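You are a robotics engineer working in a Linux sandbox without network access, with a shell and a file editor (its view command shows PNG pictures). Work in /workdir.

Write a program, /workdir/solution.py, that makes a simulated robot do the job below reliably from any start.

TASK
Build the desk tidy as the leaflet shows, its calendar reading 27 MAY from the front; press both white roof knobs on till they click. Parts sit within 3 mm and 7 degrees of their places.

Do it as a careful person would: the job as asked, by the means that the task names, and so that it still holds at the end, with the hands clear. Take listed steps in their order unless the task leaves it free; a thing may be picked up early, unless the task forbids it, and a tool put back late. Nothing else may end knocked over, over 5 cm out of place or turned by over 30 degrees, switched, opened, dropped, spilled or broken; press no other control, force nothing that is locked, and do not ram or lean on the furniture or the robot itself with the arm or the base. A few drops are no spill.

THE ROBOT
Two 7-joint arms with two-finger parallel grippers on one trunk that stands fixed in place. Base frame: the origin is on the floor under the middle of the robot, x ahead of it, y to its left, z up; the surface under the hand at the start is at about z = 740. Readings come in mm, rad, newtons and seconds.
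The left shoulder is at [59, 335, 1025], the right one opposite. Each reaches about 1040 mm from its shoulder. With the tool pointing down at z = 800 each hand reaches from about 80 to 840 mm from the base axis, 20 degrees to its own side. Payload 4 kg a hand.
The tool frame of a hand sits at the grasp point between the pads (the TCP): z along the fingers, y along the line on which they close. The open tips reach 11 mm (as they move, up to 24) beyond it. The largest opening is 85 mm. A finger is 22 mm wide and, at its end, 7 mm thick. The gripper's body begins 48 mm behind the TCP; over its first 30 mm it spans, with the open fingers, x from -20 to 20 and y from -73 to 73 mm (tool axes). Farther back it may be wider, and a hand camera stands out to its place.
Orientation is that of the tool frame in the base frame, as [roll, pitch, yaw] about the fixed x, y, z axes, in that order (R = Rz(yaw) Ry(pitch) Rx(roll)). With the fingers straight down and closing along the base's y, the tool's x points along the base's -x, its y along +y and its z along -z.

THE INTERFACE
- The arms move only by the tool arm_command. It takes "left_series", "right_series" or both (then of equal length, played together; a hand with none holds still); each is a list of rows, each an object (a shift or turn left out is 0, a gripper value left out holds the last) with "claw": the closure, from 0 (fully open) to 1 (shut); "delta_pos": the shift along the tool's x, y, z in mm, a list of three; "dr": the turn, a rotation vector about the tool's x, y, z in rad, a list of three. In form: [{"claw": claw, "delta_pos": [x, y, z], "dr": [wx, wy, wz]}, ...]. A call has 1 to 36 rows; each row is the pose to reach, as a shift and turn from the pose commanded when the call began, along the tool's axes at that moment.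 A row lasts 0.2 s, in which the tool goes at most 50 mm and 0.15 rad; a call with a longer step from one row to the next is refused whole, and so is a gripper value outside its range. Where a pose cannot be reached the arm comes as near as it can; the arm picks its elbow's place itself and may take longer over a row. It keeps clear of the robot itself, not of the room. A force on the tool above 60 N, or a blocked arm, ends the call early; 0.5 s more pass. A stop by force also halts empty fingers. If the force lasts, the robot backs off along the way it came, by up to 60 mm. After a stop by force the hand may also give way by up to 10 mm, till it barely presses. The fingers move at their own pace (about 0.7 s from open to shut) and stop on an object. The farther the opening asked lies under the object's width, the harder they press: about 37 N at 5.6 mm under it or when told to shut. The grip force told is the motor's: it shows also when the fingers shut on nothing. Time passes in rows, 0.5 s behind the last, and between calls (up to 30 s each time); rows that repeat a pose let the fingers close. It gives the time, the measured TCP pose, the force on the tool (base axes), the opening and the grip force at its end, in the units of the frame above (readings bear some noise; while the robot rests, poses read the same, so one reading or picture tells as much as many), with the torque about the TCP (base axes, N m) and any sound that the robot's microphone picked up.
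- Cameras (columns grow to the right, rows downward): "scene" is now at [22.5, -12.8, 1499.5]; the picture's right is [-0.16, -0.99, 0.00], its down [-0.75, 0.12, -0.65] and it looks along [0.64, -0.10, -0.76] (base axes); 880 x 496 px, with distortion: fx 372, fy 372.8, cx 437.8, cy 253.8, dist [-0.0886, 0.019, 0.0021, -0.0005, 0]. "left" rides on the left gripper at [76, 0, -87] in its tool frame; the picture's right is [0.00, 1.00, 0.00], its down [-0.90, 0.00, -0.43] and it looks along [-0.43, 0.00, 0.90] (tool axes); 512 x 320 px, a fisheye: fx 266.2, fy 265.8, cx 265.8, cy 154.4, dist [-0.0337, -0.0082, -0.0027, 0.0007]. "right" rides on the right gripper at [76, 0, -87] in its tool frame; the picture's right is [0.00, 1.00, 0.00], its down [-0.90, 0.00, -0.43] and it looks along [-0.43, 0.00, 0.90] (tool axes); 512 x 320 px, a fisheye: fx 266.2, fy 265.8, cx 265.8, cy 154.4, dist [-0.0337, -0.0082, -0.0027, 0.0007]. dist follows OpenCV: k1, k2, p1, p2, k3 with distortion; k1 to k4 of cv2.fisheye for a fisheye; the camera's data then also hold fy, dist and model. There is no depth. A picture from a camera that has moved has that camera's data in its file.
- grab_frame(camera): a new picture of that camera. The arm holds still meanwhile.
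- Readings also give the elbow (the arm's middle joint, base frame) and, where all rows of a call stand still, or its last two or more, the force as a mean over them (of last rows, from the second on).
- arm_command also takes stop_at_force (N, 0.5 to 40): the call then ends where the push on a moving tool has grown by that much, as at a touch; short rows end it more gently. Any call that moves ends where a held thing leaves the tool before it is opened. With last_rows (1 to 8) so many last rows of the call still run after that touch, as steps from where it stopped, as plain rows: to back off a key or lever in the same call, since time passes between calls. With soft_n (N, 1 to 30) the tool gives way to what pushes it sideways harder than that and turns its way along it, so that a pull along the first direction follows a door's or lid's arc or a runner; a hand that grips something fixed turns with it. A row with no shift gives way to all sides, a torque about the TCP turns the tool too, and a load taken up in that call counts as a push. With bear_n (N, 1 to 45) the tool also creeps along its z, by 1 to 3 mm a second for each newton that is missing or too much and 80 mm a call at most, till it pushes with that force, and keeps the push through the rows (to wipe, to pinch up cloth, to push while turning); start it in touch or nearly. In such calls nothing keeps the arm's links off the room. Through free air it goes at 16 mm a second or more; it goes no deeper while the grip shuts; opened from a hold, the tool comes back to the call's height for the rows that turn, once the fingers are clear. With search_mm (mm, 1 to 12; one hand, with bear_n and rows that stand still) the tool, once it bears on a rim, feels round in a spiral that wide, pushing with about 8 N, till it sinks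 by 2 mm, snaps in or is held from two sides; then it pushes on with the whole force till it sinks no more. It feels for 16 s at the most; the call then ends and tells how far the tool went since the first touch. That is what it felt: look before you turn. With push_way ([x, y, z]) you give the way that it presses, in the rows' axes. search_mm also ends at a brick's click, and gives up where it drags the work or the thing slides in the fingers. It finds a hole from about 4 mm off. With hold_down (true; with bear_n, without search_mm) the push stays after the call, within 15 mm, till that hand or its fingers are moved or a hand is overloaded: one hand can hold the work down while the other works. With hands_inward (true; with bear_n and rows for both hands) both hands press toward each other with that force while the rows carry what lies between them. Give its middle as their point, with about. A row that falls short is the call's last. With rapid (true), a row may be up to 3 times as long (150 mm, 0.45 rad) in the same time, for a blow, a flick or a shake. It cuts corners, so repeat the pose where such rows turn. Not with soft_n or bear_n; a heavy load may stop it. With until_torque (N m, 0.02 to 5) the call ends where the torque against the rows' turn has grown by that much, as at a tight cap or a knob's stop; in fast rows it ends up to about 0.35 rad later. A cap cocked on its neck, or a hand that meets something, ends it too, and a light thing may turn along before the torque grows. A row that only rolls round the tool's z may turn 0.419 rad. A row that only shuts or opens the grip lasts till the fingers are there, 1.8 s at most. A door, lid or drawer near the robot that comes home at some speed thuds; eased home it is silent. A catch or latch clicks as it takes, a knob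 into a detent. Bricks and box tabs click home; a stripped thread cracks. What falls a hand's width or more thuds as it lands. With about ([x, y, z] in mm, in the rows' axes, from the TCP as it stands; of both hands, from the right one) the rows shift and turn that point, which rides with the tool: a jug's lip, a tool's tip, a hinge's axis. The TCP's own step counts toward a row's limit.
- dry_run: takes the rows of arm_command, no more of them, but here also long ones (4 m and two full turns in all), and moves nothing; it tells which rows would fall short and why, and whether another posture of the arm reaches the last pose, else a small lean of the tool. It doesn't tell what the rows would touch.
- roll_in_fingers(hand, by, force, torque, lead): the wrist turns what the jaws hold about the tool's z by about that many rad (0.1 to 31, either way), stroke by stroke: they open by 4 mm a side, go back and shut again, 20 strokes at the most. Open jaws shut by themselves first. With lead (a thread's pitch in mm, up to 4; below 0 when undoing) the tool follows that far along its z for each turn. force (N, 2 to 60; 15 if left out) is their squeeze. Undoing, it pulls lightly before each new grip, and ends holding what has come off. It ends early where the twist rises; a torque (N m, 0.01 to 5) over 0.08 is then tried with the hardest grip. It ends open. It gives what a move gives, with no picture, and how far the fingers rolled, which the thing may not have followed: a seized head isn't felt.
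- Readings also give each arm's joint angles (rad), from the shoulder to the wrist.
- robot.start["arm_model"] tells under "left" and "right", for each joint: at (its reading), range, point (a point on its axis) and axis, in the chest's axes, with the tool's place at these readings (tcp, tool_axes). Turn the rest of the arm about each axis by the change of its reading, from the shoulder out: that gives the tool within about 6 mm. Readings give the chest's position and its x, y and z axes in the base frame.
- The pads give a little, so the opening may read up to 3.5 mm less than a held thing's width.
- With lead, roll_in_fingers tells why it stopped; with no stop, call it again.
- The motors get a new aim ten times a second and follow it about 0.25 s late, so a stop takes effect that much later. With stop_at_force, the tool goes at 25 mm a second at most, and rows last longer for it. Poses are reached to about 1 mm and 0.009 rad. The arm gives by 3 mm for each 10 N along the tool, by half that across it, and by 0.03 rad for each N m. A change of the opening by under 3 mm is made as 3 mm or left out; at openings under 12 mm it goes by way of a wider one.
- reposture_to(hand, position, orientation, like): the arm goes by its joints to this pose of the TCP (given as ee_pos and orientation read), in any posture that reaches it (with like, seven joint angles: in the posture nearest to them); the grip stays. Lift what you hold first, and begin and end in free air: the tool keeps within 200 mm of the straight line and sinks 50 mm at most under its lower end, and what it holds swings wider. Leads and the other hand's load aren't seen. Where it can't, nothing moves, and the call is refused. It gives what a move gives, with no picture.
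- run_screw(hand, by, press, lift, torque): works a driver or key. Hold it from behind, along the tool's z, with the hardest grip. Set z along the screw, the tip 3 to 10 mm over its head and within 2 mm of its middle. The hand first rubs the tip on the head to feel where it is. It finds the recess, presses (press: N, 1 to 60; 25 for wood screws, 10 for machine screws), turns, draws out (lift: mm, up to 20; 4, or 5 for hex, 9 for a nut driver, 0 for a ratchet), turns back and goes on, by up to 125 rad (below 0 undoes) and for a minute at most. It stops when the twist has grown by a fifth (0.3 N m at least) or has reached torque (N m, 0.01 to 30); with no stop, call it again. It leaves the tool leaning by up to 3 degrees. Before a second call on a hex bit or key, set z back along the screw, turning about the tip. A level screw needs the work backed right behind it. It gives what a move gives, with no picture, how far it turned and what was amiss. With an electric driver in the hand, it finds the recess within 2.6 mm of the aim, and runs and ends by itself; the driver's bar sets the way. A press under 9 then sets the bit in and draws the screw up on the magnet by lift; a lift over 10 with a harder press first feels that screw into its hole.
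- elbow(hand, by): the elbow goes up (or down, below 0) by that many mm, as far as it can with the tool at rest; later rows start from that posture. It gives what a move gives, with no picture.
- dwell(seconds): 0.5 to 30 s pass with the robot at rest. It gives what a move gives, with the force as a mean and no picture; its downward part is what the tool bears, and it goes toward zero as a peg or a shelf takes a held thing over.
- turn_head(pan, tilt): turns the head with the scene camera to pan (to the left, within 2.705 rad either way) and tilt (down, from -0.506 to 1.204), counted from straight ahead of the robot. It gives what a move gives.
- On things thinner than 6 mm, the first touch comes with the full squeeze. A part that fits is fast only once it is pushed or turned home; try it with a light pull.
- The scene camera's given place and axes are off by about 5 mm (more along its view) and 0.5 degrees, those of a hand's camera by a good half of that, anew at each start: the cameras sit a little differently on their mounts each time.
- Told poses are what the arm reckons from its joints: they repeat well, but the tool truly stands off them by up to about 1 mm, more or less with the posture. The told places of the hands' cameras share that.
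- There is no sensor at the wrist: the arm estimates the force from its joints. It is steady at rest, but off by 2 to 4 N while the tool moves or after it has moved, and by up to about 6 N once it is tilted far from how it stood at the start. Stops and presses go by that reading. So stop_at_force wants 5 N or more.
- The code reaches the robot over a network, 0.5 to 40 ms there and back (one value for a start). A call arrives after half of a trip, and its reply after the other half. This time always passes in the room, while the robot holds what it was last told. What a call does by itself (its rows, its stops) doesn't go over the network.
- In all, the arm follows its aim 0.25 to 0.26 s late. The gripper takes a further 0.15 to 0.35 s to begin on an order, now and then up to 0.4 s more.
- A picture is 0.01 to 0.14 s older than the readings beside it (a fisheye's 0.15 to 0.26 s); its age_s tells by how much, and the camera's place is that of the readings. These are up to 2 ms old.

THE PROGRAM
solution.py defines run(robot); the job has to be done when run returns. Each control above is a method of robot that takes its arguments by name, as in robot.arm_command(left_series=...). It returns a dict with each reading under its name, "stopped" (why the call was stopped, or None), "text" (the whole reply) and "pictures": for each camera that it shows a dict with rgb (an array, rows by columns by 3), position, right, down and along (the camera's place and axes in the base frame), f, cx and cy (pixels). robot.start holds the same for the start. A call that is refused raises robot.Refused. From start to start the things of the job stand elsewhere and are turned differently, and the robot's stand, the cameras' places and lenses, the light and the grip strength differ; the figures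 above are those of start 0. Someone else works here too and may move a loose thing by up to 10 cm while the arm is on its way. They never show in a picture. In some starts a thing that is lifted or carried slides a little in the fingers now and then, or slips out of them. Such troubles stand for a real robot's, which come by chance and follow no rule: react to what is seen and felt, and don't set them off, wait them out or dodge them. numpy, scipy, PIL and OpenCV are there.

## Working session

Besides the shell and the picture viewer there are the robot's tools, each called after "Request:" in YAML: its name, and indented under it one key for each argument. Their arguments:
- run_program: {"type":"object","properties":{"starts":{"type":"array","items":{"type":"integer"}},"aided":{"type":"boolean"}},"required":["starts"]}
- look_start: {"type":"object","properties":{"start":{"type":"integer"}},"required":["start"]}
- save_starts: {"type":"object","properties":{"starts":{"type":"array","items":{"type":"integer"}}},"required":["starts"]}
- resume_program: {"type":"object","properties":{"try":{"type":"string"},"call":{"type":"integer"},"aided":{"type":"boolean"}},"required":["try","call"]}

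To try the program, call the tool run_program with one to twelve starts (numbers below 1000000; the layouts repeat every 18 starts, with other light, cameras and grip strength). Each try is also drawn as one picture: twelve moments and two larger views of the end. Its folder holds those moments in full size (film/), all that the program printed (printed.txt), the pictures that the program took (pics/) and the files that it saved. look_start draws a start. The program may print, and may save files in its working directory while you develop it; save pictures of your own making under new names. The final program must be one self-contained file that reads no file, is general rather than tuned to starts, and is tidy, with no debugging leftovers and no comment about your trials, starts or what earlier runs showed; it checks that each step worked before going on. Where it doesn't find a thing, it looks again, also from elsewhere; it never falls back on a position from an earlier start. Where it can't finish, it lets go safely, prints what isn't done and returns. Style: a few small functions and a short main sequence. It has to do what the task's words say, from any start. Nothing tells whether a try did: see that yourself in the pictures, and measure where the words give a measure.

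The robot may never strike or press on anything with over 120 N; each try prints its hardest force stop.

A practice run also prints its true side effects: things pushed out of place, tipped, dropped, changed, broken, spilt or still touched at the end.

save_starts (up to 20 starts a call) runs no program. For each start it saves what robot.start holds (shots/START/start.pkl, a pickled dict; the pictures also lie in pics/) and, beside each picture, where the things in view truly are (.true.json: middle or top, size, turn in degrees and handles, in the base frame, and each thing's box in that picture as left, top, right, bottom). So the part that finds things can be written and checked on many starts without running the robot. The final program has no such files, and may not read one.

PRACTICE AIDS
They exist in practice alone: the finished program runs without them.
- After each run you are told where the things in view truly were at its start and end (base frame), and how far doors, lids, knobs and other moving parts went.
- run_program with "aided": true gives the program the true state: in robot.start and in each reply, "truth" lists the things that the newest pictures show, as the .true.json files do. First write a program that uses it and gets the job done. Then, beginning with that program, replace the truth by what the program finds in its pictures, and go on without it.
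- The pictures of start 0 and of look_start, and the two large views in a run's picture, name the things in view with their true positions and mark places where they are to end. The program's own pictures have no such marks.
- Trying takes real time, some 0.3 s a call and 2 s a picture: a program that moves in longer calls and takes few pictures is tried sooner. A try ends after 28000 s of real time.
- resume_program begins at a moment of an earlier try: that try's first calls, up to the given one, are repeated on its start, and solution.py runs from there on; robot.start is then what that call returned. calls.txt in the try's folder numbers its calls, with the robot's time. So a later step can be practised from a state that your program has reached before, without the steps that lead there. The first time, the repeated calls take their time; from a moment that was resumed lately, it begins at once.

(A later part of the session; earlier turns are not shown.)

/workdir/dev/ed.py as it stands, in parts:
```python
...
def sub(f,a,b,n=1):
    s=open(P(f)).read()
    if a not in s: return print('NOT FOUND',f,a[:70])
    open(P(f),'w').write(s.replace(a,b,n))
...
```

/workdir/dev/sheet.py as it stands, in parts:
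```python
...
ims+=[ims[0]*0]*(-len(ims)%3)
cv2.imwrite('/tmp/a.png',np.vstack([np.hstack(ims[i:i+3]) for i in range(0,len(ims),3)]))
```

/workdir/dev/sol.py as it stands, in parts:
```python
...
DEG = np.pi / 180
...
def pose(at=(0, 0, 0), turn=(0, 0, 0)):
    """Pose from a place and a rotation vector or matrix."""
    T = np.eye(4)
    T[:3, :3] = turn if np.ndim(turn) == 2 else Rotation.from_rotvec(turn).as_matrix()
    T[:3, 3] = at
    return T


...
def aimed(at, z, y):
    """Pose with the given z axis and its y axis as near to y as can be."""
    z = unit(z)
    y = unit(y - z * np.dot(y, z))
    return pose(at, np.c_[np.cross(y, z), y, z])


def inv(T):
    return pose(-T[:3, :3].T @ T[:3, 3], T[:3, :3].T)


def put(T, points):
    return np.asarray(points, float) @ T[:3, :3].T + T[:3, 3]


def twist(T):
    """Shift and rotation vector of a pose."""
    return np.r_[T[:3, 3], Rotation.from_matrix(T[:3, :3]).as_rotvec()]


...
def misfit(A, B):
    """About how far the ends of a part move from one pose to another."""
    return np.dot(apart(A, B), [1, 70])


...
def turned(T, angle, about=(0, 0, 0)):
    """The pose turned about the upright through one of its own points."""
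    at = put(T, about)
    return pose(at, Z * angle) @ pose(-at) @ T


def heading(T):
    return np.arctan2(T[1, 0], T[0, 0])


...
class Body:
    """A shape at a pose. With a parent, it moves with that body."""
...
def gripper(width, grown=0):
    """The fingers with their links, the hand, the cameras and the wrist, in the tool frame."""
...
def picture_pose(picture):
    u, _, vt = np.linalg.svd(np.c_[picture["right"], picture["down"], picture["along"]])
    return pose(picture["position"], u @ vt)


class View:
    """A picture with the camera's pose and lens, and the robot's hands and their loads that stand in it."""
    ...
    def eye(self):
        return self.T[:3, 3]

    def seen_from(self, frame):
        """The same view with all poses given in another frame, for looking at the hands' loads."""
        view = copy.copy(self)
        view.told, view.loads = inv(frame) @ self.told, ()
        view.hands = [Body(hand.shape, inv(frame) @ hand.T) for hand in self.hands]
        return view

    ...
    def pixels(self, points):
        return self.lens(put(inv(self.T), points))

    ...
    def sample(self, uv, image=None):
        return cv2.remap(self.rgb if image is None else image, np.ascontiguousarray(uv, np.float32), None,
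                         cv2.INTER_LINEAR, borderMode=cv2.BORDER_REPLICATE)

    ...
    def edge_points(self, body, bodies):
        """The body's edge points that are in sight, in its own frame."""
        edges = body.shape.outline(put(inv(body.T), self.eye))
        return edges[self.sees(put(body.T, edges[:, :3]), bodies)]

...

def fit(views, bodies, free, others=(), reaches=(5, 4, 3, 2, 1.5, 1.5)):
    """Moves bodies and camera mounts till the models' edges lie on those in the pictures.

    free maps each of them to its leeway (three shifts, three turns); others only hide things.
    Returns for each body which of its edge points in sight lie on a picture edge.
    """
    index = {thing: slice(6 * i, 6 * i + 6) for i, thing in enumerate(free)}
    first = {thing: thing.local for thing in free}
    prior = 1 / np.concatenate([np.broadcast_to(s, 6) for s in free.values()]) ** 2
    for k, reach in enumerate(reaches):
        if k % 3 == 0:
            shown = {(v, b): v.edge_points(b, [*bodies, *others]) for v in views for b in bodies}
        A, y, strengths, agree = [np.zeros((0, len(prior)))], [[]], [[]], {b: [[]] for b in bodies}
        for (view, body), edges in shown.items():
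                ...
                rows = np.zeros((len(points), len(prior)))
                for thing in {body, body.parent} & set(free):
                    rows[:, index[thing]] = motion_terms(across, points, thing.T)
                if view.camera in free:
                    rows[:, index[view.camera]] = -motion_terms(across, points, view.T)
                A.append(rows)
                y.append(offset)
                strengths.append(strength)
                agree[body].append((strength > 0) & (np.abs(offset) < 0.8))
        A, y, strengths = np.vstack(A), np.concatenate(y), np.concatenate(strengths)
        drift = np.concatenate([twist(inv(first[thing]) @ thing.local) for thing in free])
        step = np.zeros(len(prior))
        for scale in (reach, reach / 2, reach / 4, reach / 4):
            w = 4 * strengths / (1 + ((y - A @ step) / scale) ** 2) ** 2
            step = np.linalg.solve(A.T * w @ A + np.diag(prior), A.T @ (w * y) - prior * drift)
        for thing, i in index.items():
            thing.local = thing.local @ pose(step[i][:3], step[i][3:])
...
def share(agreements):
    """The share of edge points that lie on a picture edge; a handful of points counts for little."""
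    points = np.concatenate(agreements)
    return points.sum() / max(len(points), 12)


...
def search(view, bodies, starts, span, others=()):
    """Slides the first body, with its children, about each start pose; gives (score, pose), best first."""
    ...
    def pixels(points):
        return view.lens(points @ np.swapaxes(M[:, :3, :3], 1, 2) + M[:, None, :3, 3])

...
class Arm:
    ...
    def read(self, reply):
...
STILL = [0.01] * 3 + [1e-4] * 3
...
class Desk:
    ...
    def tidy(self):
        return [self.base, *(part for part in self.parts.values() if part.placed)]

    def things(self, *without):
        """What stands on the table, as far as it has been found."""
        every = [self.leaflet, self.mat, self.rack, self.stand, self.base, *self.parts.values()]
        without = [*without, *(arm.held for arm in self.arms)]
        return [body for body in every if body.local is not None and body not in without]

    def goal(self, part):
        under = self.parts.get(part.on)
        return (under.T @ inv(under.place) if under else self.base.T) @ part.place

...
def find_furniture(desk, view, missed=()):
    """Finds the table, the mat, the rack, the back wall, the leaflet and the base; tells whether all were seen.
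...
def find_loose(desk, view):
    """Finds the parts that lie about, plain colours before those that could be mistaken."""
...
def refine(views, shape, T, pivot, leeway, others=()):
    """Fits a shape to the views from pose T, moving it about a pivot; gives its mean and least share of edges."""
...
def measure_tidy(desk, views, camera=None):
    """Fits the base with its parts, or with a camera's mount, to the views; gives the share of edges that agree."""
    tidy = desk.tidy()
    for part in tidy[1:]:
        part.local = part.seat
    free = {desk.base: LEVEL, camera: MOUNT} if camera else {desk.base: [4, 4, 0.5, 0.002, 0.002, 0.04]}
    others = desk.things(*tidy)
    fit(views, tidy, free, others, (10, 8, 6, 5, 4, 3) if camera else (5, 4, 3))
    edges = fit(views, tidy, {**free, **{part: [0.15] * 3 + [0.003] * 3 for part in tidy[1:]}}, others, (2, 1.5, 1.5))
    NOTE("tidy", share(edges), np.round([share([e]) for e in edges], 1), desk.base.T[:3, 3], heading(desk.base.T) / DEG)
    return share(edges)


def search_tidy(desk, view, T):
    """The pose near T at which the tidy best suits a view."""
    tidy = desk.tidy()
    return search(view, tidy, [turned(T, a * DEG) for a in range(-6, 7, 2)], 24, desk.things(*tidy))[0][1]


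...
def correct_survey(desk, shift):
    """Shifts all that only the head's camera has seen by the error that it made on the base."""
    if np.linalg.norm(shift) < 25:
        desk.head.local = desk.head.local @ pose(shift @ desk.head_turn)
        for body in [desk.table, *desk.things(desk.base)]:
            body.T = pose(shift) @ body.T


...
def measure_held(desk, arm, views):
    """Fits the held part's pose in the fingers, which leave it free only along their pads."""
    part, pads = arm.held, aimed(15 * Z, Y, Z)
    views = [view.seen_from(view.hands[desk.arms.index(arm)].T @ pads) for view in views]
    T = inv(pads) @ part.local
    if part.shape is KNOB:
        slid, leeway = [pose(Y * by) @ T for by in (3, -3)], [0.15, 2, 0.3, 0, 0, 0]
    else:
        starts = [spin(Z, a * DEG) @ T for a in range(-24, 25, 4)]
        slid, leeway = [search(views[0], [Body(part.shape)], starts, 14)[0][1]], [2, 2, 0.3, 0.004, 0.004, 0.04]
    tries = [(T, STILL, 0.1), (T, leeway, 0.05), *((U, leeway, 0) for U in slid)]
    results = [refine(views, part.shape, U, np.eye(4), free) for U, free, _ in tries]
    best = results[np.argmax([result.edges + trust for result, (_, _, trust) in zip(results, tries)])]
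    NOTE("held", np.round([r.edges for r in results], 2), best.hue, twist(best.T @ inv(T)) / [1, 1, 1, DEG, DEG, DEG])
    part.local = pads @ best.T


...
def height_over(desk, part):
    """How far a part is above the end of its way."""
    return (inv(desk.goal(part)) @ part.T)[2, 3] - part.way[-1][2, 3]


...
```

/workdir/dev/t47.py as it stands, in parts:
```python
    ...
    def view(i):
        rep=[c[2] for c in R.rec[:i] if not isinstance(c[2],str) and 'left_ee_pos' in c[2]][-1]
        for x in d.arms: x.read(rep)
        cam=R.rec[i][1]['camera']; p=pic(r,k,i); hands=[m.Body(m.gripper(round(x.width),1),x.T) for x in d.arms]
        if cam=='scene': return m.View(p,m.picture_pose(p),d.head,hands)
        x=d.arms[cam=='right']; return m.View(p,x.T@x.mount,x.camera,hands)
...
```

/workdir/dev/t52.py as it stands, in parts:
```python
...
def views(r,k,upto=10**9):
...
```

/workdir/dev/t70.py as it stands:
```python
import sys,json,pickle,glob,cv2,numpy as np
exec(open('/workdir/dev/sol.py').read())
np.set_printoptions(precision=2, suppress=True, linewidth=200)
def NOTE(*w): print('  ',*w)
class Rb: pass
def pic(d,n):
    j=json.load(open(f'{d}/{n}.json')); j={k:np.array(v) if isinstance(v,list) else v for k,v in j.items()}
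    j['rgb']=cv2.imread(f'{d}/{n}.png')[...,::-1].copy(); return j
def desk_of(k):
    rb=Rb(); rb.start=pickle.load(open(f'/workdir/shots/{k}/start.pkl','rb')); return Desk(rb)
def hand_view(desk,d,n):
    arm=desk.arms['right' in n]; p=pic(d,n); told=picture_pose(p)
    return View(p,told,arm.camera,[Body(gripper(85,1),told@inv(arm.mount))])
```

```bash
cd /workdir/dev; cat rp.py; sed -n 283,414p src/20_vision.py; ls ../runs/035_start621/pics | grep png | head -14 | tr '\n' ' '
```

```text
# replay of a recorded run: rp(run, start, upto) -> module, locals of the innermost frames
import sys, pickle, importlib.util, glob, cv2, numpy as np, io, types, os
sys.path.insert(0,'/workdir/dev')
np.set_printoptions(precision=2,suppress=True,linewidth=200)
class Refused(Exception): pass
class Stop(BaseException): pass
def folder(r,k): return f'/workdir/runs/{r:03d}_start{k}'
def load(r,k): return pickle.load(open(folder(r,k)+'/rec.pkl','rb'))
def dec(rep):
    if isinstance(rep,str): return rep
    rep=dict(rep); rep['pictures']={n:dict(p,rgb=cv2.imdecode(np.frombuffer(p['rgb'],np.uint8),1)) for n,p in rep.get('pictures',{}).items()}; return rep
class Replay:
    Refused=Refused
    def __init__(s,r,k,upto):
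        s.start,s.rec=load(r,k); s.i=0; s.upto=upto
    def __getattr__(s,name):
        def call(**kw):
            if s.i>=s.upto or s.i>=len(s.rec):
                f=sys._getframe(1); s.frames={}
                while f: s.frames.setdefault(f.f_code.co_name,dict(f.f_locals)); f=f.f_back
                s.next=(name,kw); raise Stop
            n,k0,rep=s.rec[s.i]; s.i+=1
            assert n==name,(s.i,n,name)
            if isinstance(rep,str): raise Refused(rep)
            return dec(rep)
        return call
def rp(r,k,upto=1e9,own=True,verbose=False):
    spec=importlib.util.spec_from_file_location('runsol',folder(r,k)+'/solution.py' if own else '/workdir/solution.py'); m=importlib.util.module_from_spec(spec); sys.modules['runsol']=m; spec.loader.exec_module(m)
    R=Replay(r,k,upto)
    m.NOTE=lambda *w: print(R.i,*map(m._fmt,w)) if verbose else None
    try: m._run(R)
    except Stop: pass
    return m,R
def module(path,name='runsol'):
    spec=importlib.util.spec_from_file_location(name,path); m=importlib.util.module_from_spec(spec); sys.modules[name]=m; spec.loader.exec_module(m); return m
def at(r,k,name,upto=1e9,own=True,verbose=False):
    """the desk as it was when that part's turn came"""
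    m=module(folder(r,k)+'/solution.py' if own else '/workdir/solution.py'); R=Replay(r,k,upto)
    states,old=pickle.load(open(folder(r,k)+'/states.pkl','rb')); n,state=states[name]
    last=[c[2] for c in R.rec[:n] if not isinstance(c[2],str) and 'left_ee_pos' in c[2]][-1]
    fake=types.SimpleNamespace(dwell=lambda seconds:last)
    d=m._restore(fake,state,old[1] if old else R.start); d.robot=R; R.i=n
    for a in d.arms: a.robot=R
    m.NOTE=lambda *w: print(R.i,*map(m._fmt,w)) if verbose else None
    return m,R,d
def go(m,d,name):
    try: m._install(d,d.parts[name])
    except Stop: pass
    except m.Trouble as e: print('Trouble',e)
def pic(r,k,i,rec={}):
    if (r,k) not in rec: rec[r,k]=load(r,k)[1]
    return list(dec(rec[r,k][i][2])['pictures'].values())[0]
def calls(r,k,a,b,thing='zzz'):
    for i,(n,kw,rep) in list(enumerate(load(r,k)[1]))[a:b]:
        if isinstance(rep,str): print(i,n,'REFUSED',rep,kw); continue
        h=kw.get('hand') or kw.get('camera') or ([x[:-7] for x in kw if x.endswith('_series')] or [''])[0]
        s=''
        if h in('left','right') and h+'_ee_pos' in rep: s='%s %s w%.1f F%s'%(np.array(rep[h+'_ee_pos']),np.degrees(rep[h+'_orientation']).round(1),rep[h+'_grip_width'],np.array(rep[h+'_contact_force']))
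        print(i,n,h,len(kw.get(h+'_series',[])) or '',s,(rep.get('stopped') or '')[:14],*[(t['centre'],t['yaw'],t.get('tilt')) for t in rep.get('truth',[]) if thing in t['name']],rep.get('time_s',''))
if __name__=='__main__':
    calls(*map(int,sys.argv[1:5]),*sys.argv[5:])
    """Slides the first body, with its children, about each start pose; gives (score, pose), best first."""
    root, kept, found = bodies[0], bodies[0].local, []
    size = max(2 * np.linalg.norm(starts[0][:3, 3] - view.eye) / view.focal[0], span / 8)
    n = int(span / size + 0.01)
    shifts = size * np.mgrid[-n:n + 1, -n:n + 1, 0:1].reshape(3, -1).T
    for T in starts:
        root.T = T
        scores = match(view, bodies, shifts, others, blur=1.0 if span < 8 * size else 2.0)
        found.append((scores.max(), pose(shifts[scores.argmax()]) @ T))
    root.local = kept
    return sorted(found, key=lambda f: -f[0])


def blobs(view, like, shape, rest, table):
    """Places on the table, as (score, place), where a map of the picture shows a patch like a shape at any heading."""
    cell, corners = 3, put(rest, shape.hull if shape is KNOB else shape.corners)
    level = corners[:, 2].mean()
    grid = np.moveaxis(np.mgrid[-400:400:cell, -600:600:cell, 0:1][..., 0], 0, -1) + [*table.T[:2, 3], level]
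    behind = view.eye + (grid - view.eye) * (view.eye[2] - TABLE_TOP) / (view.eye[2] - level)
    seen = view.sees(grid.reshape(-1, 3)).reshape(grid.shape[:2])
    seen &= (np.abs(put(inv(table.T), behind)[..., :2]) < TABLE.hi[:2] - (12 if view.fisheye else 35)).all(-1)
    flat, best = view.sample(view.pixels(grid), like) * seen, -np.inf
    slant = np.average(grid, (0, 1), flat + 1e-9 * seen + 1e-15) - view.eye
    for turn in np.arange(0, np.pi, np.pi / 18):
        p = put(spin(Z, turn), corners - corners.mean(0))
        p = (p - p[:, 2:] * np.clip(slant / slant[2], -1.5, 1.5))[:, 1::-1] / cell
        half = int(np.abs(p).max()) + 5
        inner = np.zeros((2 * half + 1, 2 * half + 1))
        cv2.fillConvexPoly(inner, cv2.convexHull((p + half).round().astype(np.int32)), 1)
        rim = cv2.dilate(inner, np.ones((7, 7))) - inner
        kernel = inner / inner.sum() - (1.4 if shape is KNOB else 0.7) * rim / rim.sum()
        best = np.maximum(best, cv2.filter2D(flat, -1, kernel))
    peaks = np.argwhere((best == cv2.dilate(best, np.ones((13, 13)))) & (best > 0.02))
    return sorted(((best[i, j], grid[i, j]) for i, j in peaks), key=lambda peak: -peak[0])


def evidence(view, shape, table, known):
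    """For each of a shape's colours a map: 1 where it shows unexplained, -1 where it lacks and nothing may hide it."""
    standing = [*view.hands, *(body for body in known if body.shape.colours[0] != "dark")]
    over_table, plain = np.pad(view.cover([table], 25)[1:-1, 1:-1], 1), 1 - view.cover(standing)
    return [over_table * (view.unexplained(colour, known) - plain * np.maximum(1 - 2 * view.likeness(colour), 0))
            for colour in np.unique(shape.faces[1])]


def aspect_match(view, maps, grain, shape, poses, near):
    """How much of the maps the shape covers at each pose, and how well its edges run along the picture's."""
    def pixels(points):
        return view.lens(points @ np.swapaxes(M[:, :3, :3], 1, 2) + M[:, None, :3, 3])

    M = inv(view.T) @ poses
    eyes = -np.einsum("nji,nj->ni", M[:, :3, :3], M[:, :3, 3]) - shape.middle
    points, colours, areas, edges = (table[(eyes @ SIGHTS.T).argmax(1)] for table in shape.aspects)
    uv, nearness = pixels(points), np.minimum(((view.eye - near) ** 2).sum() / (eyes ** 2).sum(1), 1.5)
    score = sum(view.sample(uv, layer) * (colours == i) for i, layer in enumerate(maps)).mean(1) * areas * nearness
    if grain is not None:
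        uv = pixels(edges[..., :3])
        twice = np.exp(2j * np.angle((pixels(edges[..., :3] + edges[..., 3:]) - uv) @ [1, 1j]))
        score += 3 * np.maximum((view.sample(uv, grain) @ [1, -1j] * twice).real, 0).mean(1) * np.clip(score, 0, 0.6)
    return score


def jostled(poses, about, shift, angle, random):
    """The poses, each shifted and turned at random about one of its own points."""
    moves, sizes = np.tile(np.eye(4), (len(poses), 1, 1)), random.uniform(0.2, 1, (len(poses), 1))
    moves[:, :3, :3] = Rotation.from_rotvec(random.normal(0, angle, (len(poses), 3)) * sizes).as_matrix()
    moves[:, :3, 3] = random.normal(0, shift, (len(poses), 3)) * sizes
    return poses @ pose(about) @ moves @ pose(-about)


def locate(views, shape, near, table, known, seed):
    """Poses of any tilt near a place in which a shape fills the unexplained patches of its colours, best first."""
    def scores(poses, size):
        each = [aspect_match(view, [cv2.GaussianBlur(layer, (0, 0), 1 + 3 * size) for layer in layers],
                             view.grain(0.6 + 6 * size) if size < 0.5 else None, shape, poses, near)
                for view, layers in zip(views, maps)]
        lowest = (poses[:, 2, :3] @ shape.hull.T).min(1) + poses[:, 2, 3] - TABLE_TOP
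        distance = np.linalg.norm(poses[:, :3] @ [*shape.middle, 1] - near, axis=1)
        astray = np.maximum(abs(lowest - 52) - 53, distance - 120)
        return (np.mean(each, 0) + np.min(each, 0)) / 2 - 0.05 * np.maximum(astray, 0)

    random, maps = np.random.default_rng(seed), [evidence(view, shape, table, known) for view in views]
    poses = jostled(np.tile(pose(near + 15 * Z - shape.middle), (8000, 1, 1)), shape.middle, 45, 9, random)
    poses, angle = poses[np.argsort(-scores(poses, 1))], min(40 / shape.size.max(), 0.7)
    for count, size in (200, 1), (80, 0.5), (40, 0.35), (0, 0.3), (25, 0.2), (15, 0.08):
        poses = poses[:count] if count else np.array([T @ S for T in poses[:8] for S in [np.eye(4), *shape.flips[0]]])
        for _ in range(7):
            tries = np.r_[poses, jostled(np.tile(poses, (15, 1, 1)), shape.middle, 14 * size, angle * size, random)]
            values = scores(tries, size).reshape(16, -1)
            poses = tries.reshape(16, -1, 4, 4)[values.argmax(0), np.arange(len(poses))][np.argsort(-values.max(0))]
    NOTE("locate", values.max())
    distinct = [T for i, T in enumerate(poses) if all(misfit(T, U) > 8 for U in poses[:i])]
    return distinct[:4] if values.max() > 0.12 else []


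def hue_share(views, body, others):
    """How well the body's faces show their colours in the views, from 0 to 1."""
    found = [np.zeros(2)]
    for view in views:
        points, colours = view.face_points(body, [body, *others])
        found += [view.sample(view.pixels(points[colours == c])[None], view.likeness(c))[0] for c in set(colours)]
    return np.concatenate(found).mean()


def legibility(views, body, prints, others):
    """How well the marks on the body's faces agree with the prints, each (pose of the face, bitmap)."""
    total = 0.0
    for view, (face, marks) in itertools.product(views, prints):
        T, (h, w) = body.T @ face, marks.shape
        facing = T[:3, 2] @ unit(view.eye - T[:3, 3])
        row, column = np.mgrid[:h, :w]
        points = put(T, np.dstack([column - (w - 1) / 2, (h - 1) / 2 - row, 0 * row]) / 2)
        if facing > 0.3 and view.sees(points[::h - 1, ::w - 1].reshape(-1, 3), others).all():
            shade = view.sample(view.pixels(points), view.logs).mean(-1)
            ink = cv2.morphologyEx(shade, cv2.MORPH_BLACKHAT, np.ones((15, 15)))
            total += facing * (cv2.matchTemplate(ink, marks[2:-2, 2:-2], cv2.TM_CCOEFF_NORMED).max() ** 3 - 0.3)
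    return total


def hole_in(views, centre):
    """The direction in which a knob's hole shows as a dark spot; straight down if it does not show."""
    ways = Rotation.from_euler("ZY", np.c_[np.arange(900) * 2.4, np.arccos(np.linspace(-0.7, 1, 900))])
    spots = np.stack([ways.apply(p) for p in [7.3 * Z, *ring(6.9 * Z, Z, 4.5, 8)[:, :3]]], 1)
    total = np.zeros(len(spots))
    for view in views:
        facing = spots @ unit(view.eye - centre) / KNOB.radius
        shade = view.sample(view.pixels(centre + spots), view.logs).mean(-1)
        depth = np.where(facing[:, 1:] > 0.45, shade[:, 1:], 9).min(1) - shade[:, 0]
        total += np.where((facing[:, 0] > 0.4) & view.sees(centre + spots[:, 0]), depth - 0.1, 0)
    NOTE("hole", total.max(), unit(spots[total.argmax(), 0]))
    return unit(spots[total.argmax(), 0]) if total.max() > 0.6 else -Z


000_left.png 000_right.png 000_scene.png 006_scene.png 010_left.png 014_left.png 018_left.png 022_left.png 026_left.png 032_right.png 036_right.png 040_right.png 044_right.png 048_right.png 
```

```bash
cd /workdir/dev; cat > t71.py <<'E'
exec(open('t70.py').read())
d='/workdir/runs/035_start610/pics'
desk=desk_of(610)
p=pic(d,'006_scene'); v=View(p,picture_pose(p),desk.head,[])
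print(find_furniture(desk,v,[])); find_loose(desk,v); print(desk.base.T[:3,3],heading(desk.base.T)/DEG)
def cal(arm,views):
    results=[]
    for T in desk.base.T, turned(desk.base.T, np.pi):
        arm.camera.local = np.eye(4)
        desk.base.T = search_tidy(desk, views[0], T)
        results.append((measure_tidy(desk, views, arm.camera), desk.base.T, arm.camera.local))
    edges, desk.base.T, arm.camera.local = max(results, key=lambda r: r[0])
    print(arm.name,edges,twist(arm.camera.T)/[1,1,1,DEG,DEG,DEG],[round(share(fit([v],[desk.base],{desk.base:STILL},desk.things(desk.base),(1.5,))),2) for v in views])
for side,ns in ((0,'010 014 018 022 025'),(1,'031 035 039 043 047'),(0,'055 058 062 065 069'),(1,'074 078 081 085 088')):
    arm=desk.arms[side]; cal(arm,[hand_view(desk,d,f'{n}_{arm.name}') for n in ns.split()])
E
python t71.py; grep -h "lower" ../runs/03[012]_*/log.txt | awk '{print $3}' | sort | uniq -c
```

```text
True
[452.26 224.83 753.02] 58.50358498789373
   tidy 0.7676371780515118 [0.8] [452.93 226.06 753.01] 58.62776690899697
   tidy 0.6041666666666666 [0.6] [452.92 226.1  753.02] -121.435198798659
left 0.7676371780515118 [-1.46  3.33  2.77 -0.17 -0.08  0.11] [np.float64(0.82), np.float64(0.9), np.float64(1.0), np.float64(0.62), np.float64(0.52)]
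   tidy 0.5963157894736842 [0.6] [452.23 224.07 753.01] 58.589857025886474
   tidy 0.4464751958224543 [0.4] [452.2  224.08 753.01] -121.38852912611661
right 0.5963157894736842 [ 3.31  2.31 -2.07  0.2   0.18  0.01] [np.float64(0.77), np.float64(0.47), np.float64(0.53), np.float64(0.61), np.float64(0.6)]
   tidy 0.791407574901074 [0.8] [453.04 226.04 753.01] 58.72697184333427
   tidy 0.621436716077537 [0.6] [453.08 226.07 753.01] -121.3286211620977
left 0.791407574901074 [-1.09  3.16  2.56 -0.18 -0.17  0.02] [np.float64(0.67), np.float64(0.94), np.float64(0.98), np.float64(0.58), np.float64(0.78)]
   tidy 0.6484498160798738 [0.6] [452.43 224.   753.01] 58.508479533075345
   tidy 0.4869655891553702 [0.5] [452.5  224.05 753.01] -121.47995679258645
right 0.6484498160798738 [ 3.35  1.66 -2.07  0.05  0.13 -0.  ] [np.float64(0.69), np.float64(0.65), np.float64(0.72), np.float64(0.56), np.float64(0.58)]
      2 (-0.80,0.00)
    671 (0,0)
      5 (0.00,0.80)
      6 (0.80,0.00)
    160 flower
```

```bash
cd /workdir/dev; sed -n 1,27p src/50_find.py; sed -n 52,85p src/50_find.py; for f in ../runs/03[0-2]_*/log.txt; do echo $(basename $(dirname $f)) $(grep -m4 " tidy " $f | awk '{print $3}' | tr '\n' ' ') "| min later:" $(grep " tidy " $f | tail -n +5 | awk '{print $3}' | sort -n | head -3| tr '\n' ' '); done; ls ../runs/032_start515/pics | grep png | head -16 | tr '\n' ' '
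```

```text
# ---------------------------------------------------------------- finding things

def spot(desk, view, bodies, rest, headings, count=3, span=16, outline=None):
    """Likely poses for a body and its children anywhere on the table, as (score, pose), best first."""
    outline, known, found = outline or bodies[0].shape, desk.things(*bodies), []
    covered = np.maximum(view.cover([body for body in known if body is not desk.mat], 4),
                         view.cover(known, 15, ["paper"]))
    like = np.max([view.likeness(c) for c in set(outline.colours) - {None}], axis=0) * (1 - covered)
    rest = pose(-put(rest, outline.middle) * [1, 1, 0]) @ rest
    for _, place in blobs(view, like, outline, raised(rest, TABLE_TOP + 3), desk.table)[:count]:
        starts = [pose([*place[:2], desk.floor(place)], Z * a * DEG) @ rest for a in headings]
        score, T = search(view, bodies, starts, span, known)[0]
        if not any(body.is_near(put(T, bodies[0].shape.middle), 4) for body in known if body is not desk.mat):
            found.append((score, T))
    return sorted(found, key=lambda f: -f[0])


def polish(desk, view, bodies, T):
    """Sets a body that stands level to the pose near T that suits one view best."""
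    root, others = bodies[0], desk.things(*bodies)
    root.T = search(view, bodies, [turned(T, a * DEG) for a in (-4, -2, 0, 2, 4)], 12, others)[0][1]
    pivot = Body(None, pose(root.T[:3, 3]))
    models = [Body(body.shape, inv(pivot.T) @ body.T, pivot) for body in bodies]
    fit([view], models, {pivot: [5, 5, 0.1, 1e-4, 1e-4, 0.05]}, others, (3, 2, 1.5))
    root.T = models[0].T




def spot_anew(desk, view, *groups, missed=()):
    """Finds groups of bodies, each (bodies, height, headings, outline), at different places; tells whether all show.

    A place counts for less each time that a closer look has missed them there.
    """
    found = [[(score / 2 ** sum(apart(T, U)[0] < 60 for U in missed), T)
              for score, T in spot(desk, view, bodies, pose(Z * height), headings, 2 + len(groups), 30, outline)
              if score > 0.03] for bodies, height, headings, outline in groups]
    choices = [choice for choice in itertools.product(*found)
               if all(apart(A, B)[0] > 70 for (_, A), (_, B) in itertools.combinations(choice, 2))]
    for (bodies, *_), (_, T) in zip(groups, max(choices, key=lambda choice: sum(s for s, _ in choice), default=())):
        polish(desk, view, bodies, T)
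    return bool(choices)


def find_furniture(desk, view, missed=()):
    """Finds the table, the mat, the rack, the back wall, the leaflet and the base; tells whether all were seen.

    The base is sought once more at the end, as the leaflet's print may have been taken for it.
    """
    table, rack, wall = desk.table, desk.rack, desk.parts["back wall"]
    for body in desk.things():
        body.local = None
    table.T = search(view, [table], [pose([x, y, TABLE_TOP]) for x in (570, 650, 730) for y in (-80, 0, 80)], 44)[0][1]
    fit([view], [table], {table: [20, 20, 0.1, 1e-4, 1e-4, 0.01], desk.head: [4, 4, 6, 0.008, 0.008, 0.008]})
    racked = [Body(desk.parts[name].shape, T, rack) for name, T in RACKED.items()]
    load = Shape([(-120, 110, -92, 38, 0, 70, colour) for colour in ("teal", "purple", "yellow", "pink")])
    if not (spot_anew(desk, view, ([desk.mat], 0, range(-12, 13, 3), None))
            and spot_anew(desk, view, ([rack, *racked], 12, range(-135, -44, 5), load))):
        return False
    for name, body in zip(RACKED, racked):
        desk.parts[name].T = desk.parts[name].home = body.T
030_start500 0.79 0.95 0.93 0.76 | min later: 0.27 0.35 0.37
030_start501 0.78 0.94 0.74 0.60 | min later: 0.79 0.79 0.79
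030_start502 0.99 0.80 0.90 0.74 | min later: 0.72 0.72 0.75
030_start503 0.85 0.69 0.90 0.73 | min later: 0.75 0.75 0.77
030_start504 0.99 0.82 0.96 0.79 | min later: 0.78 0.78 0.78
030_start505 0.86 0.70 0.93 0.77 | min later: 0.77 0.77 0.78
030_start506 0.72 0.88 0.83 0.66 | min later: 0.74 0.75 0.75
030_start507 0.75 0.91 0.92 0.76 | min later: 0.40 0.66 0.71
030_start508 0.51 0.60 0.21 0.17 | min later: 0.71 0.73 0.74
030_start509 0.76 0.93 0.85 0.68 | min later: 0.74 0.75 0.78
030_start510 0.71 0.86 0.84 0.69 | min later: 0.37 0.39 0.40
030_start511 0.79 0.97 0.95 0.79 | min later: 0.76 0.76 0.77
031_start501 0.81 0.96 0.75 0.61 | min later: 0.78 0.79 0.79
031_start512 0.74 0.93 0.90 0.74 | min later: 0.73 0.73 0.75
031_start513 0.71 0.88 0.90 0.72 | min later: 0.27 0.29 0.30
031_start514 0.93 0.77 0.93 0.76 | min later: 0.72 0.74 0.74
031_start515 0.00 0.33 | min later:
031_start516 0.70 0.85 0.87 0.69 | min later: 0.29 0.30 0.30
031_start517 0.91 0.74 0.85 0.68 | min later: 0.32 0.33 0.33
031_start518 0.76 0.92 0.89 0.75 | min later: 0.72 0.72 0.74
031_start519 0.79 0.93 0.90 0.75 | min later: 0.92 0.95 0.95
031_start520 0.99 0.80 0.95 0.77 | min later: 0.74 0.74 0.77
031_start521 0.94 0.79 0.92 0.75 | min later: 0.75 0.76 0.76
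031_start522 0.86 0.68 0.89 0.72 | min later: 0.37 0.38 0.39
032_start515 0.83 0.68 0.81 0.64 | min later: 0.13 0.13 0.16
032_start519 0.81 0.95 0.86 0.72 | min later: 0.74 0.75 0.77
032_start600 0.68 0.82 0.90 0.74 | min later: 0.74 0.75 0.75
032_start601 0.76 0.90 0.96 0.79 | min later: 0.76 0.76 0.78
032_start602 0.76 0.95 0.89 0.73 | min later: 0.35 0.39 0.47
032_start603 0.72 0.90 0.95 0.78 | min later: 0.72 0.73 0.74
032_start604 0.91 0.77 0.87 0.69 | min later: 0.15 0.18 0.18
032_start605 0.77 0.63 0.81 0.67 | min later: 0.76 0.76 0.77
032_start606 0.65 0.80 0.86 0.70 | min later: 0.72 0.74 0.75
032_start607 0.94 0.77 0.85 0.69 | min later: 0.38 0.39 0.39
032_start608 0.76 0.93 0.72 0.60 | min later: 0.72 0.73 0.74
032_start609 0.81 0.95 0.94 0.78 | min later: 0.78 0.78 0.78
000_left.png 000_right.png 000_scene.png 006_scene.png 010_left.png 014_left.png 018_left.png 022_left.png 026_left.png 032_right.png 036_right.png 039_right.png 043_right.png 047_right.png 051_right.png 054_right.png 
```

```bash
cd /workdir/dev; python - <<'E'
import glob,re
for f in sorted(glob.glob('../runs/0[23][0-9]_*/log.txt')):
    if int(f.split('/')[2][:3])<24: continue
    part=None; seq=[]
    def flush():
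        if len(seq)>1: print(f.split('/')[2],part,seq)
    for l in open(f):
        w=l.split()
        if len(w)>1 and w[1]=='=====': flush(); seq=[]; part=' '.join(w[2:])
        elif len(w)>1 and w[1]=='lower': seq.append(float(w[3]))
        elif len(w)>1 and w[1] in('SITS','MISHAP','grip'): flush(); seq=[]
    flush()
E
```

```text
026_start67 back wall [6.77, -0.94]
027_start306 left tall wall [4.97, 4.98, 5.06, 5.32, 6.18, 6.0, 7.1, 7.77, 7.52]
027_start306 right end wall [8.28, 0.23]
027_start309 left tall wall [8.79, 8.3, 8.13, 8.06, 6.49, 0.03]
027_start311 cream cube [39.97, -0.01]
027_start313 white bar [6.44, 6.25, 6.19, 6.08, 5.96, -0.47]
027_start313 cream cube [39.7, 39.58, 40.37, -0.17]
027_start316 left front panel [44.08, 1.31]
027_start318 left end wall [7.91, 4.44, 4.17, 4.39, 4.38, 4.39, 4.57, 3.89, 4.47, 4.77, 5.23, 4.87, 0.66]
027_start318 left front panel [48.53, 0.38]
027_start318 cream cube [38.76, -0.1]
027_start318 left knob [11.47, 11.52, 11.31, 11.5, 11.66, 11.65, 11.63, 11.55, 11.63, 11.74, 11.65, 11.88, 12.01, 11.94, 11.8, 11.84, 12.05, 12.15, 12.06, 11.82, 11.98, 12.11, 11.86, 11.84, 11.75, 11.83, 11.96, 11.98, 11.78, 11.67, 11.81, 11.9, 12.13, 11.78, 11.92, 11.94]
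027_start318 left knob [11.3, 11.03, 11.32, 11.19, 11.63, 11.36, 11.0, 11.1, 11.09, 11.31, 11.34, 11.51, 11.56, 11.16, 11.33, 11.35, 11.42, 11.65, 11.27, 11.18, 11.13, 11.28, 11.37, 11.36, 11.5, 11.58, 11.47, 11.64, 11.9, 11.92, 11.57, 11.23, 10.98, 11.34, 11.3, 11.14]
027_start320 left knob [12.61, 12.59, 12.55, 12.46, 12.44, 12.31, 12.41, 12.3, 12.51, 12.08, 12.22, 12.58, 12.67, 12.35, 12.35, 12.34, 12.21, 12.43, 12.5, 12.34, 12.4, 12.53, 5.76, 4.81, 12.2, 12.16, 12.35, 12.4, 12.29, 12.14, 12.19, 12.37, 12.08, 11.85, 5.69, 5.63]
027_start320 left knob [10.54, 2.38]
027_start320 right knob [12.0, 12.11, 11.9, 11.84, 11.79, 11.93, 11.91, 11.41, 4.99, 4.96, 5.41, 6.39, 12.32, 12.38, 11.83, 12.11, 12.29, 12.06, 11.99, 12.1, 5.27, 5.51, 5.7, 5.86, 11.84, 12.05, 12.27, 11.99, 12.2, 11.89, 11.92, 11.98, 11.96, 12.04, 11.82, 11.8]
027_start320 right knob [11.86, 11.6, 11.4, 11.5, 11.18, 11.2, 11.65, 11.75, 11.33, 11.74, 11.59, 11.54, 12.31, 12.07, 11.94, 11.92, 12.17, 12.05, 11.81, 12.14, 12.0, 11.92, 11.83, 11.86, 11.79, 12.15, 11.95, 11.88, 11.81, 11.63, 11.93, 11.64, 11.98, 11.94, 11.67, 11.85]
027_start322 back wall [8.11, -0.85]
027_start322 shelf [72.26, 71.09, 71.65, 69.71, 45.15, 42.55, 49.72, 60.79, 68.44, 74.4, 78.58, 85.57]
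027_start323 shelf [57.92, 57.26, 0.23]
028_start400 left end wall [6.86, -0.09]
028_start403 cream cube [39.11, -0.19]
028_start405 white bar [6.23, 7.02, 6.46, 7.0, 6.89, 6.73, -0.76]
028_start405 cream cube [39.83, -0.49]
028_start406 left tall wall [36.29, -0.0]
028_start409 left tall wall [8.91, 8.19, 0.86]
028_start409 cream cube [38.07, 0.85]
028_start410 white bar [6.99, 6.78, 8.02, 7.77, 7.65, 7.43]
028_start411 cream cube [38.58, 0.68]
029_start412 left end wall [8.16, 0.42]
029_start412 cream cube [38.39, 0.28]
029_start415 left tall wall [35.89, 0.64]
029_start439 green bar [50.67, 1.04]
029_start439 flower [6.54, 6.95, 6.67, 8.65, 4.75, 7.08, 1.67]
029_start441 cream cube [40.77, -0.01]
030_start502 cream cube [38.29, 0.34]
030_start502 flower [4.88, 1.11]
030_start503 left end wall [8.31, -0.21]
030_start504 cream cube [38.35, 38.38, 39.18, 38.88, -0.98]
030_start504 flower [4.57, -1.29]
030_start505 cream cube [39.74, 39.39, 39.57, -0.39]
030_start506 cream cube [38.1, -1.47]
030_start506 flower [7.69, -0.71]
031_start512 left tall wall [8.78, 1.65]
031_start514 back wall [8.08, -0.41]
031_start518 back wall [6.75, -0.76]
031_start518 left tall wall [35.54, 34.93, 35.35, 1.12]
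031_start522 left tall wall [35.65, 0.25]
031_start522 cream cube [38.05, -1.33]
032_start519 left end wall [7.09, -0.17]
032_start600 left end wall [7.58, 0.66]
032_start604 back wall [7.91, 7.24, 7.29, 7.2, -0.61]
032_start604 back wall [7.11, 7.54, 7.04, -0.88]
032_start604 pink cube [36.72, 36.71, 0.32]
032_start607 cream cube [38.23, -0.95]
032_start609 left end wall [7.36, 0.63]
033_start515 back wall [7.92, 8.11, 7.97, 8.08, -0.44]
```

```bash
cd /workdir/dev; cp -r src src_036; python - <<'E'
from ed import *
sub('src/20_vision.py','''def fit(views, bodies, free, others=(), reaches=(5, 4, 3, 2, 1.5, 1.5)):
    """Moves bodies and camera mounts till the models' edges lie on those in the pictures.

    free maps each of them to its leeway (three shifts, three turns); others only hide things.
    Returns for each body which of its edge points in sight lie on a picture edge.
''','''def fit(views, bodies, free, others=(), reaches=(5, 4, 3, 2, 1.5, 1.5), doubt=0.0):
    """Moves bodies and camera mounts till the models' edges lie on those in the pictures.

    free maps each of them to its leeway (three shifts, three turns); others only hide things. Returns for each
    body which of its edge points in sight lie on a picture edge; one in an overexposed patch counts for doubt.
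''')
sub('src/20_vision.py','''                agree[body].append((strength > 0) & (np.abs(offset) < 0.8))''','''                burnt = (view.sample(view.pixels(points)[None], view.logs)[0] > view.top - 0.06).all(1)
                agree[body].append(np.maximum((strength > 0) & (np.abs(offset) < 0.8), doubt * burnt))''')
sub('src/50_find.py','''    edges = fit(views, tidy, {**free, **{part: [0.15] * 3 + [0.003] * 3 for part in tidy[1:]}}, others, (2, 1.5, 1.5))
''','''    play = {part: [0.15] * 3 + [0.003] * 3 for part in tidy[1:]}
    edges = fit(views, tidy, {**free, **play}, others, (2, 1.5, 1.5), doubt=0.35)
''')
E
cat src/*.py > sol.py; python t71.py | grep -v tidy; ls ../runs/031_start515/pics | grep png | head -12 | tr '\n' ' '; ls ../runs/030_start508/pics | grep png | head -16 | tr '\n' ' '; head -12 ../runs/030_start508/log.txt; ls ../shots | tr '\n' ' '
```

```text
True
[452.26 224.83 753.02] 58.50358498789373
left 0.7942889137737962 [-1.46  3.33  2.77 -0.17 -0.08  0.11] [np.float64(0.82), np.float64(0.9), np.float64(1.0), np.float64(0.62), np.float64(0.52)]
right 0.6946842105263157 [ 3.31  2.31 -2.07  0.2   0.18  0.01] [np.float64(0.77), np.float64(0.47), np.float64(0.53), np.float64(0.61), np.float64(0.6)]
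left 0.8210853589598643 [-1.09  3.16  2.56 -0.18 -0.17  0.02] [np.float64(0.67), np.float64(0.94), np.float64(0.98), np.float64(0.58), np.float64(0.78)]
right 0.7420651602732526 [ 3.35  1.66 -2.07  0.05  0.13 -0.  ] [np.float64(0.69), np.float64(0.65), np.float64(0.72), np.float64(0.56), np.float64(0.58)]
000_left.png 000_right.png 000_scene.png 006_scene.png 009_scene.png 011_scene.png 015_left.png 018_left.png 022_left.png 026_left.png 030_left.png 034_scene.png 000_left.png 000_right.png 000_scene.png 006_scene.png 010_left.png 014_left.png 018_left.png 022_left.png 026_left.png 032_right.png 035_right.png 042_right.png 046_right.png 050_right.png 054_scene.png 058_right.png 19@65 tidy 0.51 [0.5] [624.61  12.28 752.98] 98.69
19@65 tidy 0.60 [0.6] [624.6   12.3  752.98] -81.32
19@65 mount left 5 [ 0.19  1.73 -4.85 -0.05  0.07  0.  ]
37@103 tidy 0.21 [0.2] [654.08  18.53 752.98] -75.83
37@103 tidy 0.17 [0.2] [649.    18.25 752.98] 99.94
57@147 tidy 0.71 [0.7] [678.14  24.58 752.98] 104.26
57@147 tidy 0.88 [0.9] [678.13  24.58 752.98] -75.76
57@147 mount right 5 [-0.55  2.25 -1.43 -0.    0.16  0.07]
57@147 ===== back wall
63@158 settle back wall 0.81 0.81 0.98 [787.4   58.96 783.02] [ 0. -0.  1.]
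63@158 plan back wall left slack 0.00 w 6 final True tilts [30. 30.]
67@170 settle back wall 0.77 0.75 0.98 [787.17  59.03 783.13] [0. 0. 1.]
0 1 10 100 101 102 103 104 105 106 107 108 109 11 110 111 112 113 114 115 116 117 118 119 12 120 121 122 123 124 125 126 127 128 129 13 130 131 132 133 134 135 136 137 138 139 14 15 16 17 2 200 201 202 203 204 205 206 207 208 209 210 211 212 213 214 215 216 217 218 219 220 221 222 223 224 225 226 227 228 229 230 231 232 233 234 235 236 237 238 239 240 241 242 243 244 245 246 247 248 249 250 251 252 253 254 255 256 257 258 259 3 4 40 41 43 44 45 47 5 52 54 56 6 610 621 64 66 67 7 8 9 
```

```bash
cd /workdir/dev; cat > t72.py <<'E'
exec(open('t70.py').read())
d='/workdir/runs/035_start621/pics'
desk=desk_of(621)
p=pic(d,'006_scene'); v=View(p,picture_pose(p),desk.head,[])
print(find_furniture(desk,v,[])); find_loose(desk,v); rough=desk.base.T
def cal(arm,views):
    results=[]
    for T in desk.base.T, turned(desk.base.T, np.pi):
        arm.camera.local = np.eye(4)
        desk.base.T = search_tidy(desk, views[0], T)
        results.append((measure_tidy(desk, views, arm.camera), desk.base.T, arm.camera.local))
    edges, desk.base.T, arm.camera.local = max(results, key=lambda r: r[0])
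for side,ns in ((0,'010 014 018 022 026'),(1,'032 036 040 044 048')):
    arm=desk.arms[side]; cal(arm,[hand_view(desk,d,f'{n}_{arm.name}') for n in ns.split()])
correct_survey(desk,(desk.base.T-rough)[:3,3]*[1,1,0])
for n in ('back wall','left tall wall','right tall wall'):
    q=desk.parts[n]; q.parent,q.seat=desk.base,q.place; q.local=q.seat
desk.base.T=pose([550,13,753],Z*-np.pi/2)
L,R=desk.arms; part=desk.parts['left end wall']
def set_arm(arm,n):
    p=pic(d,n); arm.T=picture_pose(p)@inv(arm.mount); return p
def look(arm,p):
    return View(p,arm.T@arm.mount,arm.camera,[Body(gripper(round(a.width),1),a.T) for a in desk.arms],[Body(a.held.shape,a.held.T) for a in desk.arms if a.held])
set_arm(L,'276_left'); L.width=6
g=min(part.holds,key=lambda g:misfit(desk.goal(part)@g.T,pose([552,122,826])@pose(turn=L.T[:3,:3])))
part.parent,part.local,L.held,L.span=L,inv(g.T),part,6
print('home tcp',(desk.goal(part)@g.T)[:3,3])
pickle.dump(dict(bodies={n:getattr(desk,n).local for n in "table leaflet mat rack stand base".split()},parts={n:(None if p.local is None else p.T,p.seat,p.home,None) for n,p in desk.parts.items()},cams=[(c.local,c.grey,c.bright) for c in [desk.head,*(a.camera for a in desk.arms)]],arms=[(a.T,a.mount) for a in desk.arms],grip=g.T),open('/tmp/state621.pkl','wb'))
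for a,b in (('276_left','278_right'),('284_left','286_right'),('290_left','292_right'),('296_left','298_right')):
    pl,pr=set_arm(L,a),set_arm(R,b); part.local=inv(g.T)
    vl,vr=look(L,pl),look(R,pr)
    measure_tidy(desk,[vl]); vr.camera=copy.copy(R.camera); fit([vr],desk.tidy(),{vr.camera:[1.5]*3+[.004]*3},desk.things(*desk.tidy()))
    measure_held(desk,L,[vr,vl]); print(a,height_over(desk,part))
E
python t72.py
```

```text
True
   tidy 0.7069722086786934 [0.7] [552.39  14.52 753.02] 90.24516286407487
   tidy 0.8763440860215054 [0.9] [552.39  14.51 753.02] -89.7496255426824
   tidy 0.7668410563029396 [0.8] [552.41  13.69 753.02] -89.88636236789057
   tidy 0.6361802788844623 [0.6] [552.41  13.68 753.02] 90.11344056303533
home tcp [549.   121.5  829.25]
   tidy 0.8013972055888223 [0.7 0.8 0.8 0.8] [552.19  14.01 752.35] -89.84333026601915
   held [0.19 0.77 0.78] 0.8414736844366416 [ 1.74 -0.15  0.82 -0.12  0.23 -0.48]
276_left 89.50269811127998
   tidy 0.7748251748251749 [0.6 0.8 0.9 0.8] [552.16  13.97 752.76] -89.84810288539737
   held [0.3  0.52 0.45] 0.16251157086358134 [ 2.38  0.42  0.09 -0.07  0.18  0.85]
284_left 3.015526287619423
   tidy 0.7801120448179272 [0.7 0.8 0.9 0.8] [552.2   14.   752.77] -89.86101791105699
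   held [0.31 0.55 0.5 ] 0.16160199544631332 [ 2.3   0.38  0.08 -0.11  0.2   0.96]
290_left 3.2035318277055467
   tidy 0.7828492392807745 [0.7 0.8 0.9 0.8] [552.19  13.25 752.71] -89.68455292779227
   held [0.31 0.51 0.36] 0.18612425972751342 [ 2.35  0.28  0.14 -0.06  0.16  1.26]
296_left 3.2632211930836093
```

```bash
cd /workdir/dev; python - <<'E'
from ed import *
sub('src/70_job.py','''    part, pads = arm.held, aimed(15 * Z, Y, Z)
    views = [view.seen_from(view.hands[desk.arms.index(arm)].T @ pads) for view in views]
''','''    part, pads = arm.held, aimed(15 * Z, Y, Z)
    views = [view.seen_from(view.hands[desk.arms.index(arm)].T @ pads) for view in views]
    others = [Body(body.shape, inv(arm.T @ pads) @ body.T) for body in desk.tidy()[1:]]
''')
sub('src/70_job.py','''        slid, leeway = [search(views[0], [Body(part.shape)], starts, 14)[0][1]], [2, 2, 0.3, 0.004, 0.004, 0.04]
''','''        slid = [search(views[0], [Body(part.shape)], starts, 14, others)[0][1]]
        leeway = [2, 2, 0.3, 0.004, 0.004, 0.04]
''')
sub('src/70_job.py','''refine(views, part.shape, U, np.eye(4), free) for''','''refine(views, part.shape, U, np.eye(4), free, others) for''')
E
cat src/*.py > sol.py; python t72.py | tail -12; grep -n "measure_held(" src/*.py; grep -n "def hides" -A22 src/10_shape.py
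```

```text
   tidy 0.8013972055888223 [0.7 0.8 0.8 0.8] [552.19  14.01 752.35] -89.84333026601915
   held [0.19 0.77 0.78] 0.8414736844366416 [ 1.74 -0.15  0.82 -0.12  0.23 -0.48]
276_left 89.50269811127998
   tidy 0.7748251748251749 [0.6 0.8 0.9 0.8] [552.16  13.97 752.76] -89.84810288539737
   held [0.25 0.63 0.62] 0.3595281931311973 [2.29 0.35 0.28 0.17 0.15 0.78]
284_left 3.0924631561940714
   tidy 0.7801120448179272 [0.7 0.8 0.9 0.8] [552.2   14.   752.77] -89.86101791105699
   held [0.25 0.67 0.59] 0.3477170934874216 [2.2  0.29 0.29 0.26 0.15 0.83]
290_left 3.2943190738551493
   tidy 0.7828492392807745 [0.7 0.8 0.9 0.8] [552.19  13.25 752.71] -89.68455292779227
   held [0.29 0.6  0.56] 0.42170829451721087 [ 2.32  0.29  0.2  -0.01  0.11  1.13]
296_left 3.250291367818704
src/70_job.py:95:def measure_held(desk, arm, views):
src/70_job.py:140:    measure_held(desk, giver, views)
src/70_job.py:142:    measure_held(desk, giver, [desk.look(taker), desk.look(giver)])
src/70_job.py:165:    measure_held(desk, arm, [desk.look(arm)])
src/70_job.py:218:    measure_held(desk, arm, side_views(desk, arm) + views[-1:])
171:    def hides(self, points, eye):
172-        """Which points this body hides from the eye."""
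173-        back = inv(self.T)
174-        p = put(back, points)
175-        d = put(back, eye) - p
176-        d[np.abs(d) < 1e-9] = 1e-9
177-        a = (self.shape.boxes[:, 0::2] + 0.05 - p[:, None]) / d[:, None]
178-        b = (self.shape.boxes[:, 1::2] - 0.05 - p[:, None]) / d[:, None]
179-        enter, leave = np.minimum(a, b).max(-1), np.maximum(a, b).min(-1)
180-        return ((enter < leave) & (leave > 0) & (enter < 1)).any(1)
181-
182-    def exposure(self, eyes, others):
183-        """How much of this body's faces shows from each eye, as a share of the most that does."""
184-        faces = self.shape.faces[0][::1 + len(self.shape.faces[0]) // 200]
185-        points, normals = put(self.T, faces[:, :3]), faces[:, 3:] @ self.T[:3, :3].T
186-        near = [self, *(other for other in others if self.clearance([other], 150) < 150)]
187-        areas = np.array([np.maximum(normals @ unit(eye - self.middle), 0)
188-                          @ ~np.any([body.hides(points, eye) for body in near], axis=0) for eye in eyes])
189-        return areas / max(areas.max(), 1e-9)
190-
191-    def clearance(self, others, enough=25.0):
192-        """The least distance to the other bodies, up to enough; below 0 they overlap."""
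193-        least, back = enough, inv(self.T)
```

```bash
cd /workdir/dev; cat > t73.py <<'E'
src=open('t72.py').read().split("for a,b in")[0]
exec(src)
def draw(view,bodies,cols,box,s=5):
    im=np.clip(view.rgb,0,255).astype(np.uint8)[box[1]:box[3],box[0]:box[2],::-1]
    im=cv2.resize((255*(im/255.)**0.7).astype(np.uint8),None,fx=s,fy=s,interpolation=cv2.INTER_CUBIC)
    for b,c in zip(bodies,cols):
        e=view.edge_points(b,[b,*desk.tidy()[1:]]); 
        for u in view.pixels(put(b.T,e[:,:3])): cv2.circle(im,tuple((((u-box[:2])+.5)*s).astype(int)),2,c,-1)
    return im
ims=[]
for a,b,box in (('276_left','278_right',(215,100,315,210)),('284_left','286_right',(215,50,315,160))):
    pl,pr=set_arm(L,a),set_arm(R,b); part.local=inv(g.T); print(L.T[:3,3],R.T[:3,3])
    vl,vr=look(L,pl),look(R,pr)
    measure_tidy(desk,[vl]); vr.camera=copy.copy(R.camera); fit([vr],desk.tidy(),{vr.camera:[1.5]*3+[.004]*3},desk.things(*desk.tidy())); print('cam',twist(inv(R.camera.T)@vr.camera.T), vr.eye)
    measure_held(desk,L,[vr,vl]); vr.loads=vl.loads=()
    ims.append(draw(vr,[Body(part.shape,part.T),*desk.tidy()[1:]],[(0,0,255)]+[(0,255,0)]*3,np.array(box),7))
    if a=='284_left': ims.append(draw(vr,[Body(part.shape,desk.goal(part))],[(255,0,255)],np.array(box),7)); ims.append(draw(vl,[Body(part.shape,part.T),Body(part.shape,desk.goal(part)),*desk.tidy()[1:]],[(0,0,255),(255,0,255)]+[(0,255,0)]*3,np.array((210,80,310,190)),7))
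cv2.imwrite('/tmp/a.png',np.vstack([np.hstack(ims[:2]),np.hstack(ims[2:])]))
E
rm -f /tmp/a.png; python t73.py | tail -9
```

```text
home tcp [549.   121.5  829.25]
[553.03 122.95 917.85] [576.25 -19.77 982.78]
   tidy 0.8013972055888223 [0.7 0.8 0.8 0.8] [552.19  14.01 752.35] -89.84333026601915
cam [-2.09  1.53 -0.47  0.    0.01 -0.  ] [ 596.64 -135.46 1010.36]
   held [0.19 0.77 0.78] 0.8414736844366416 [ 1.74 -0.15  0.82 -0.12  0.23 -0.48]
[553.29 123.14 832.51] [575.94 -19.77 982.99]
   tidy 0.7748251748251749 [0.6 0.8 0.9 0.8] [552.16  13.97 752.76] -89.84810288539737
cam [-1.71  1.93 -0.56  0.    0.01 -0.  ] [ 595.94 -135.42 1010.95]
   held [0.25 0.63 0.62] 0.3595281931311973 [2.29 0.35 0.28 0.17 0.15 0.78]
```

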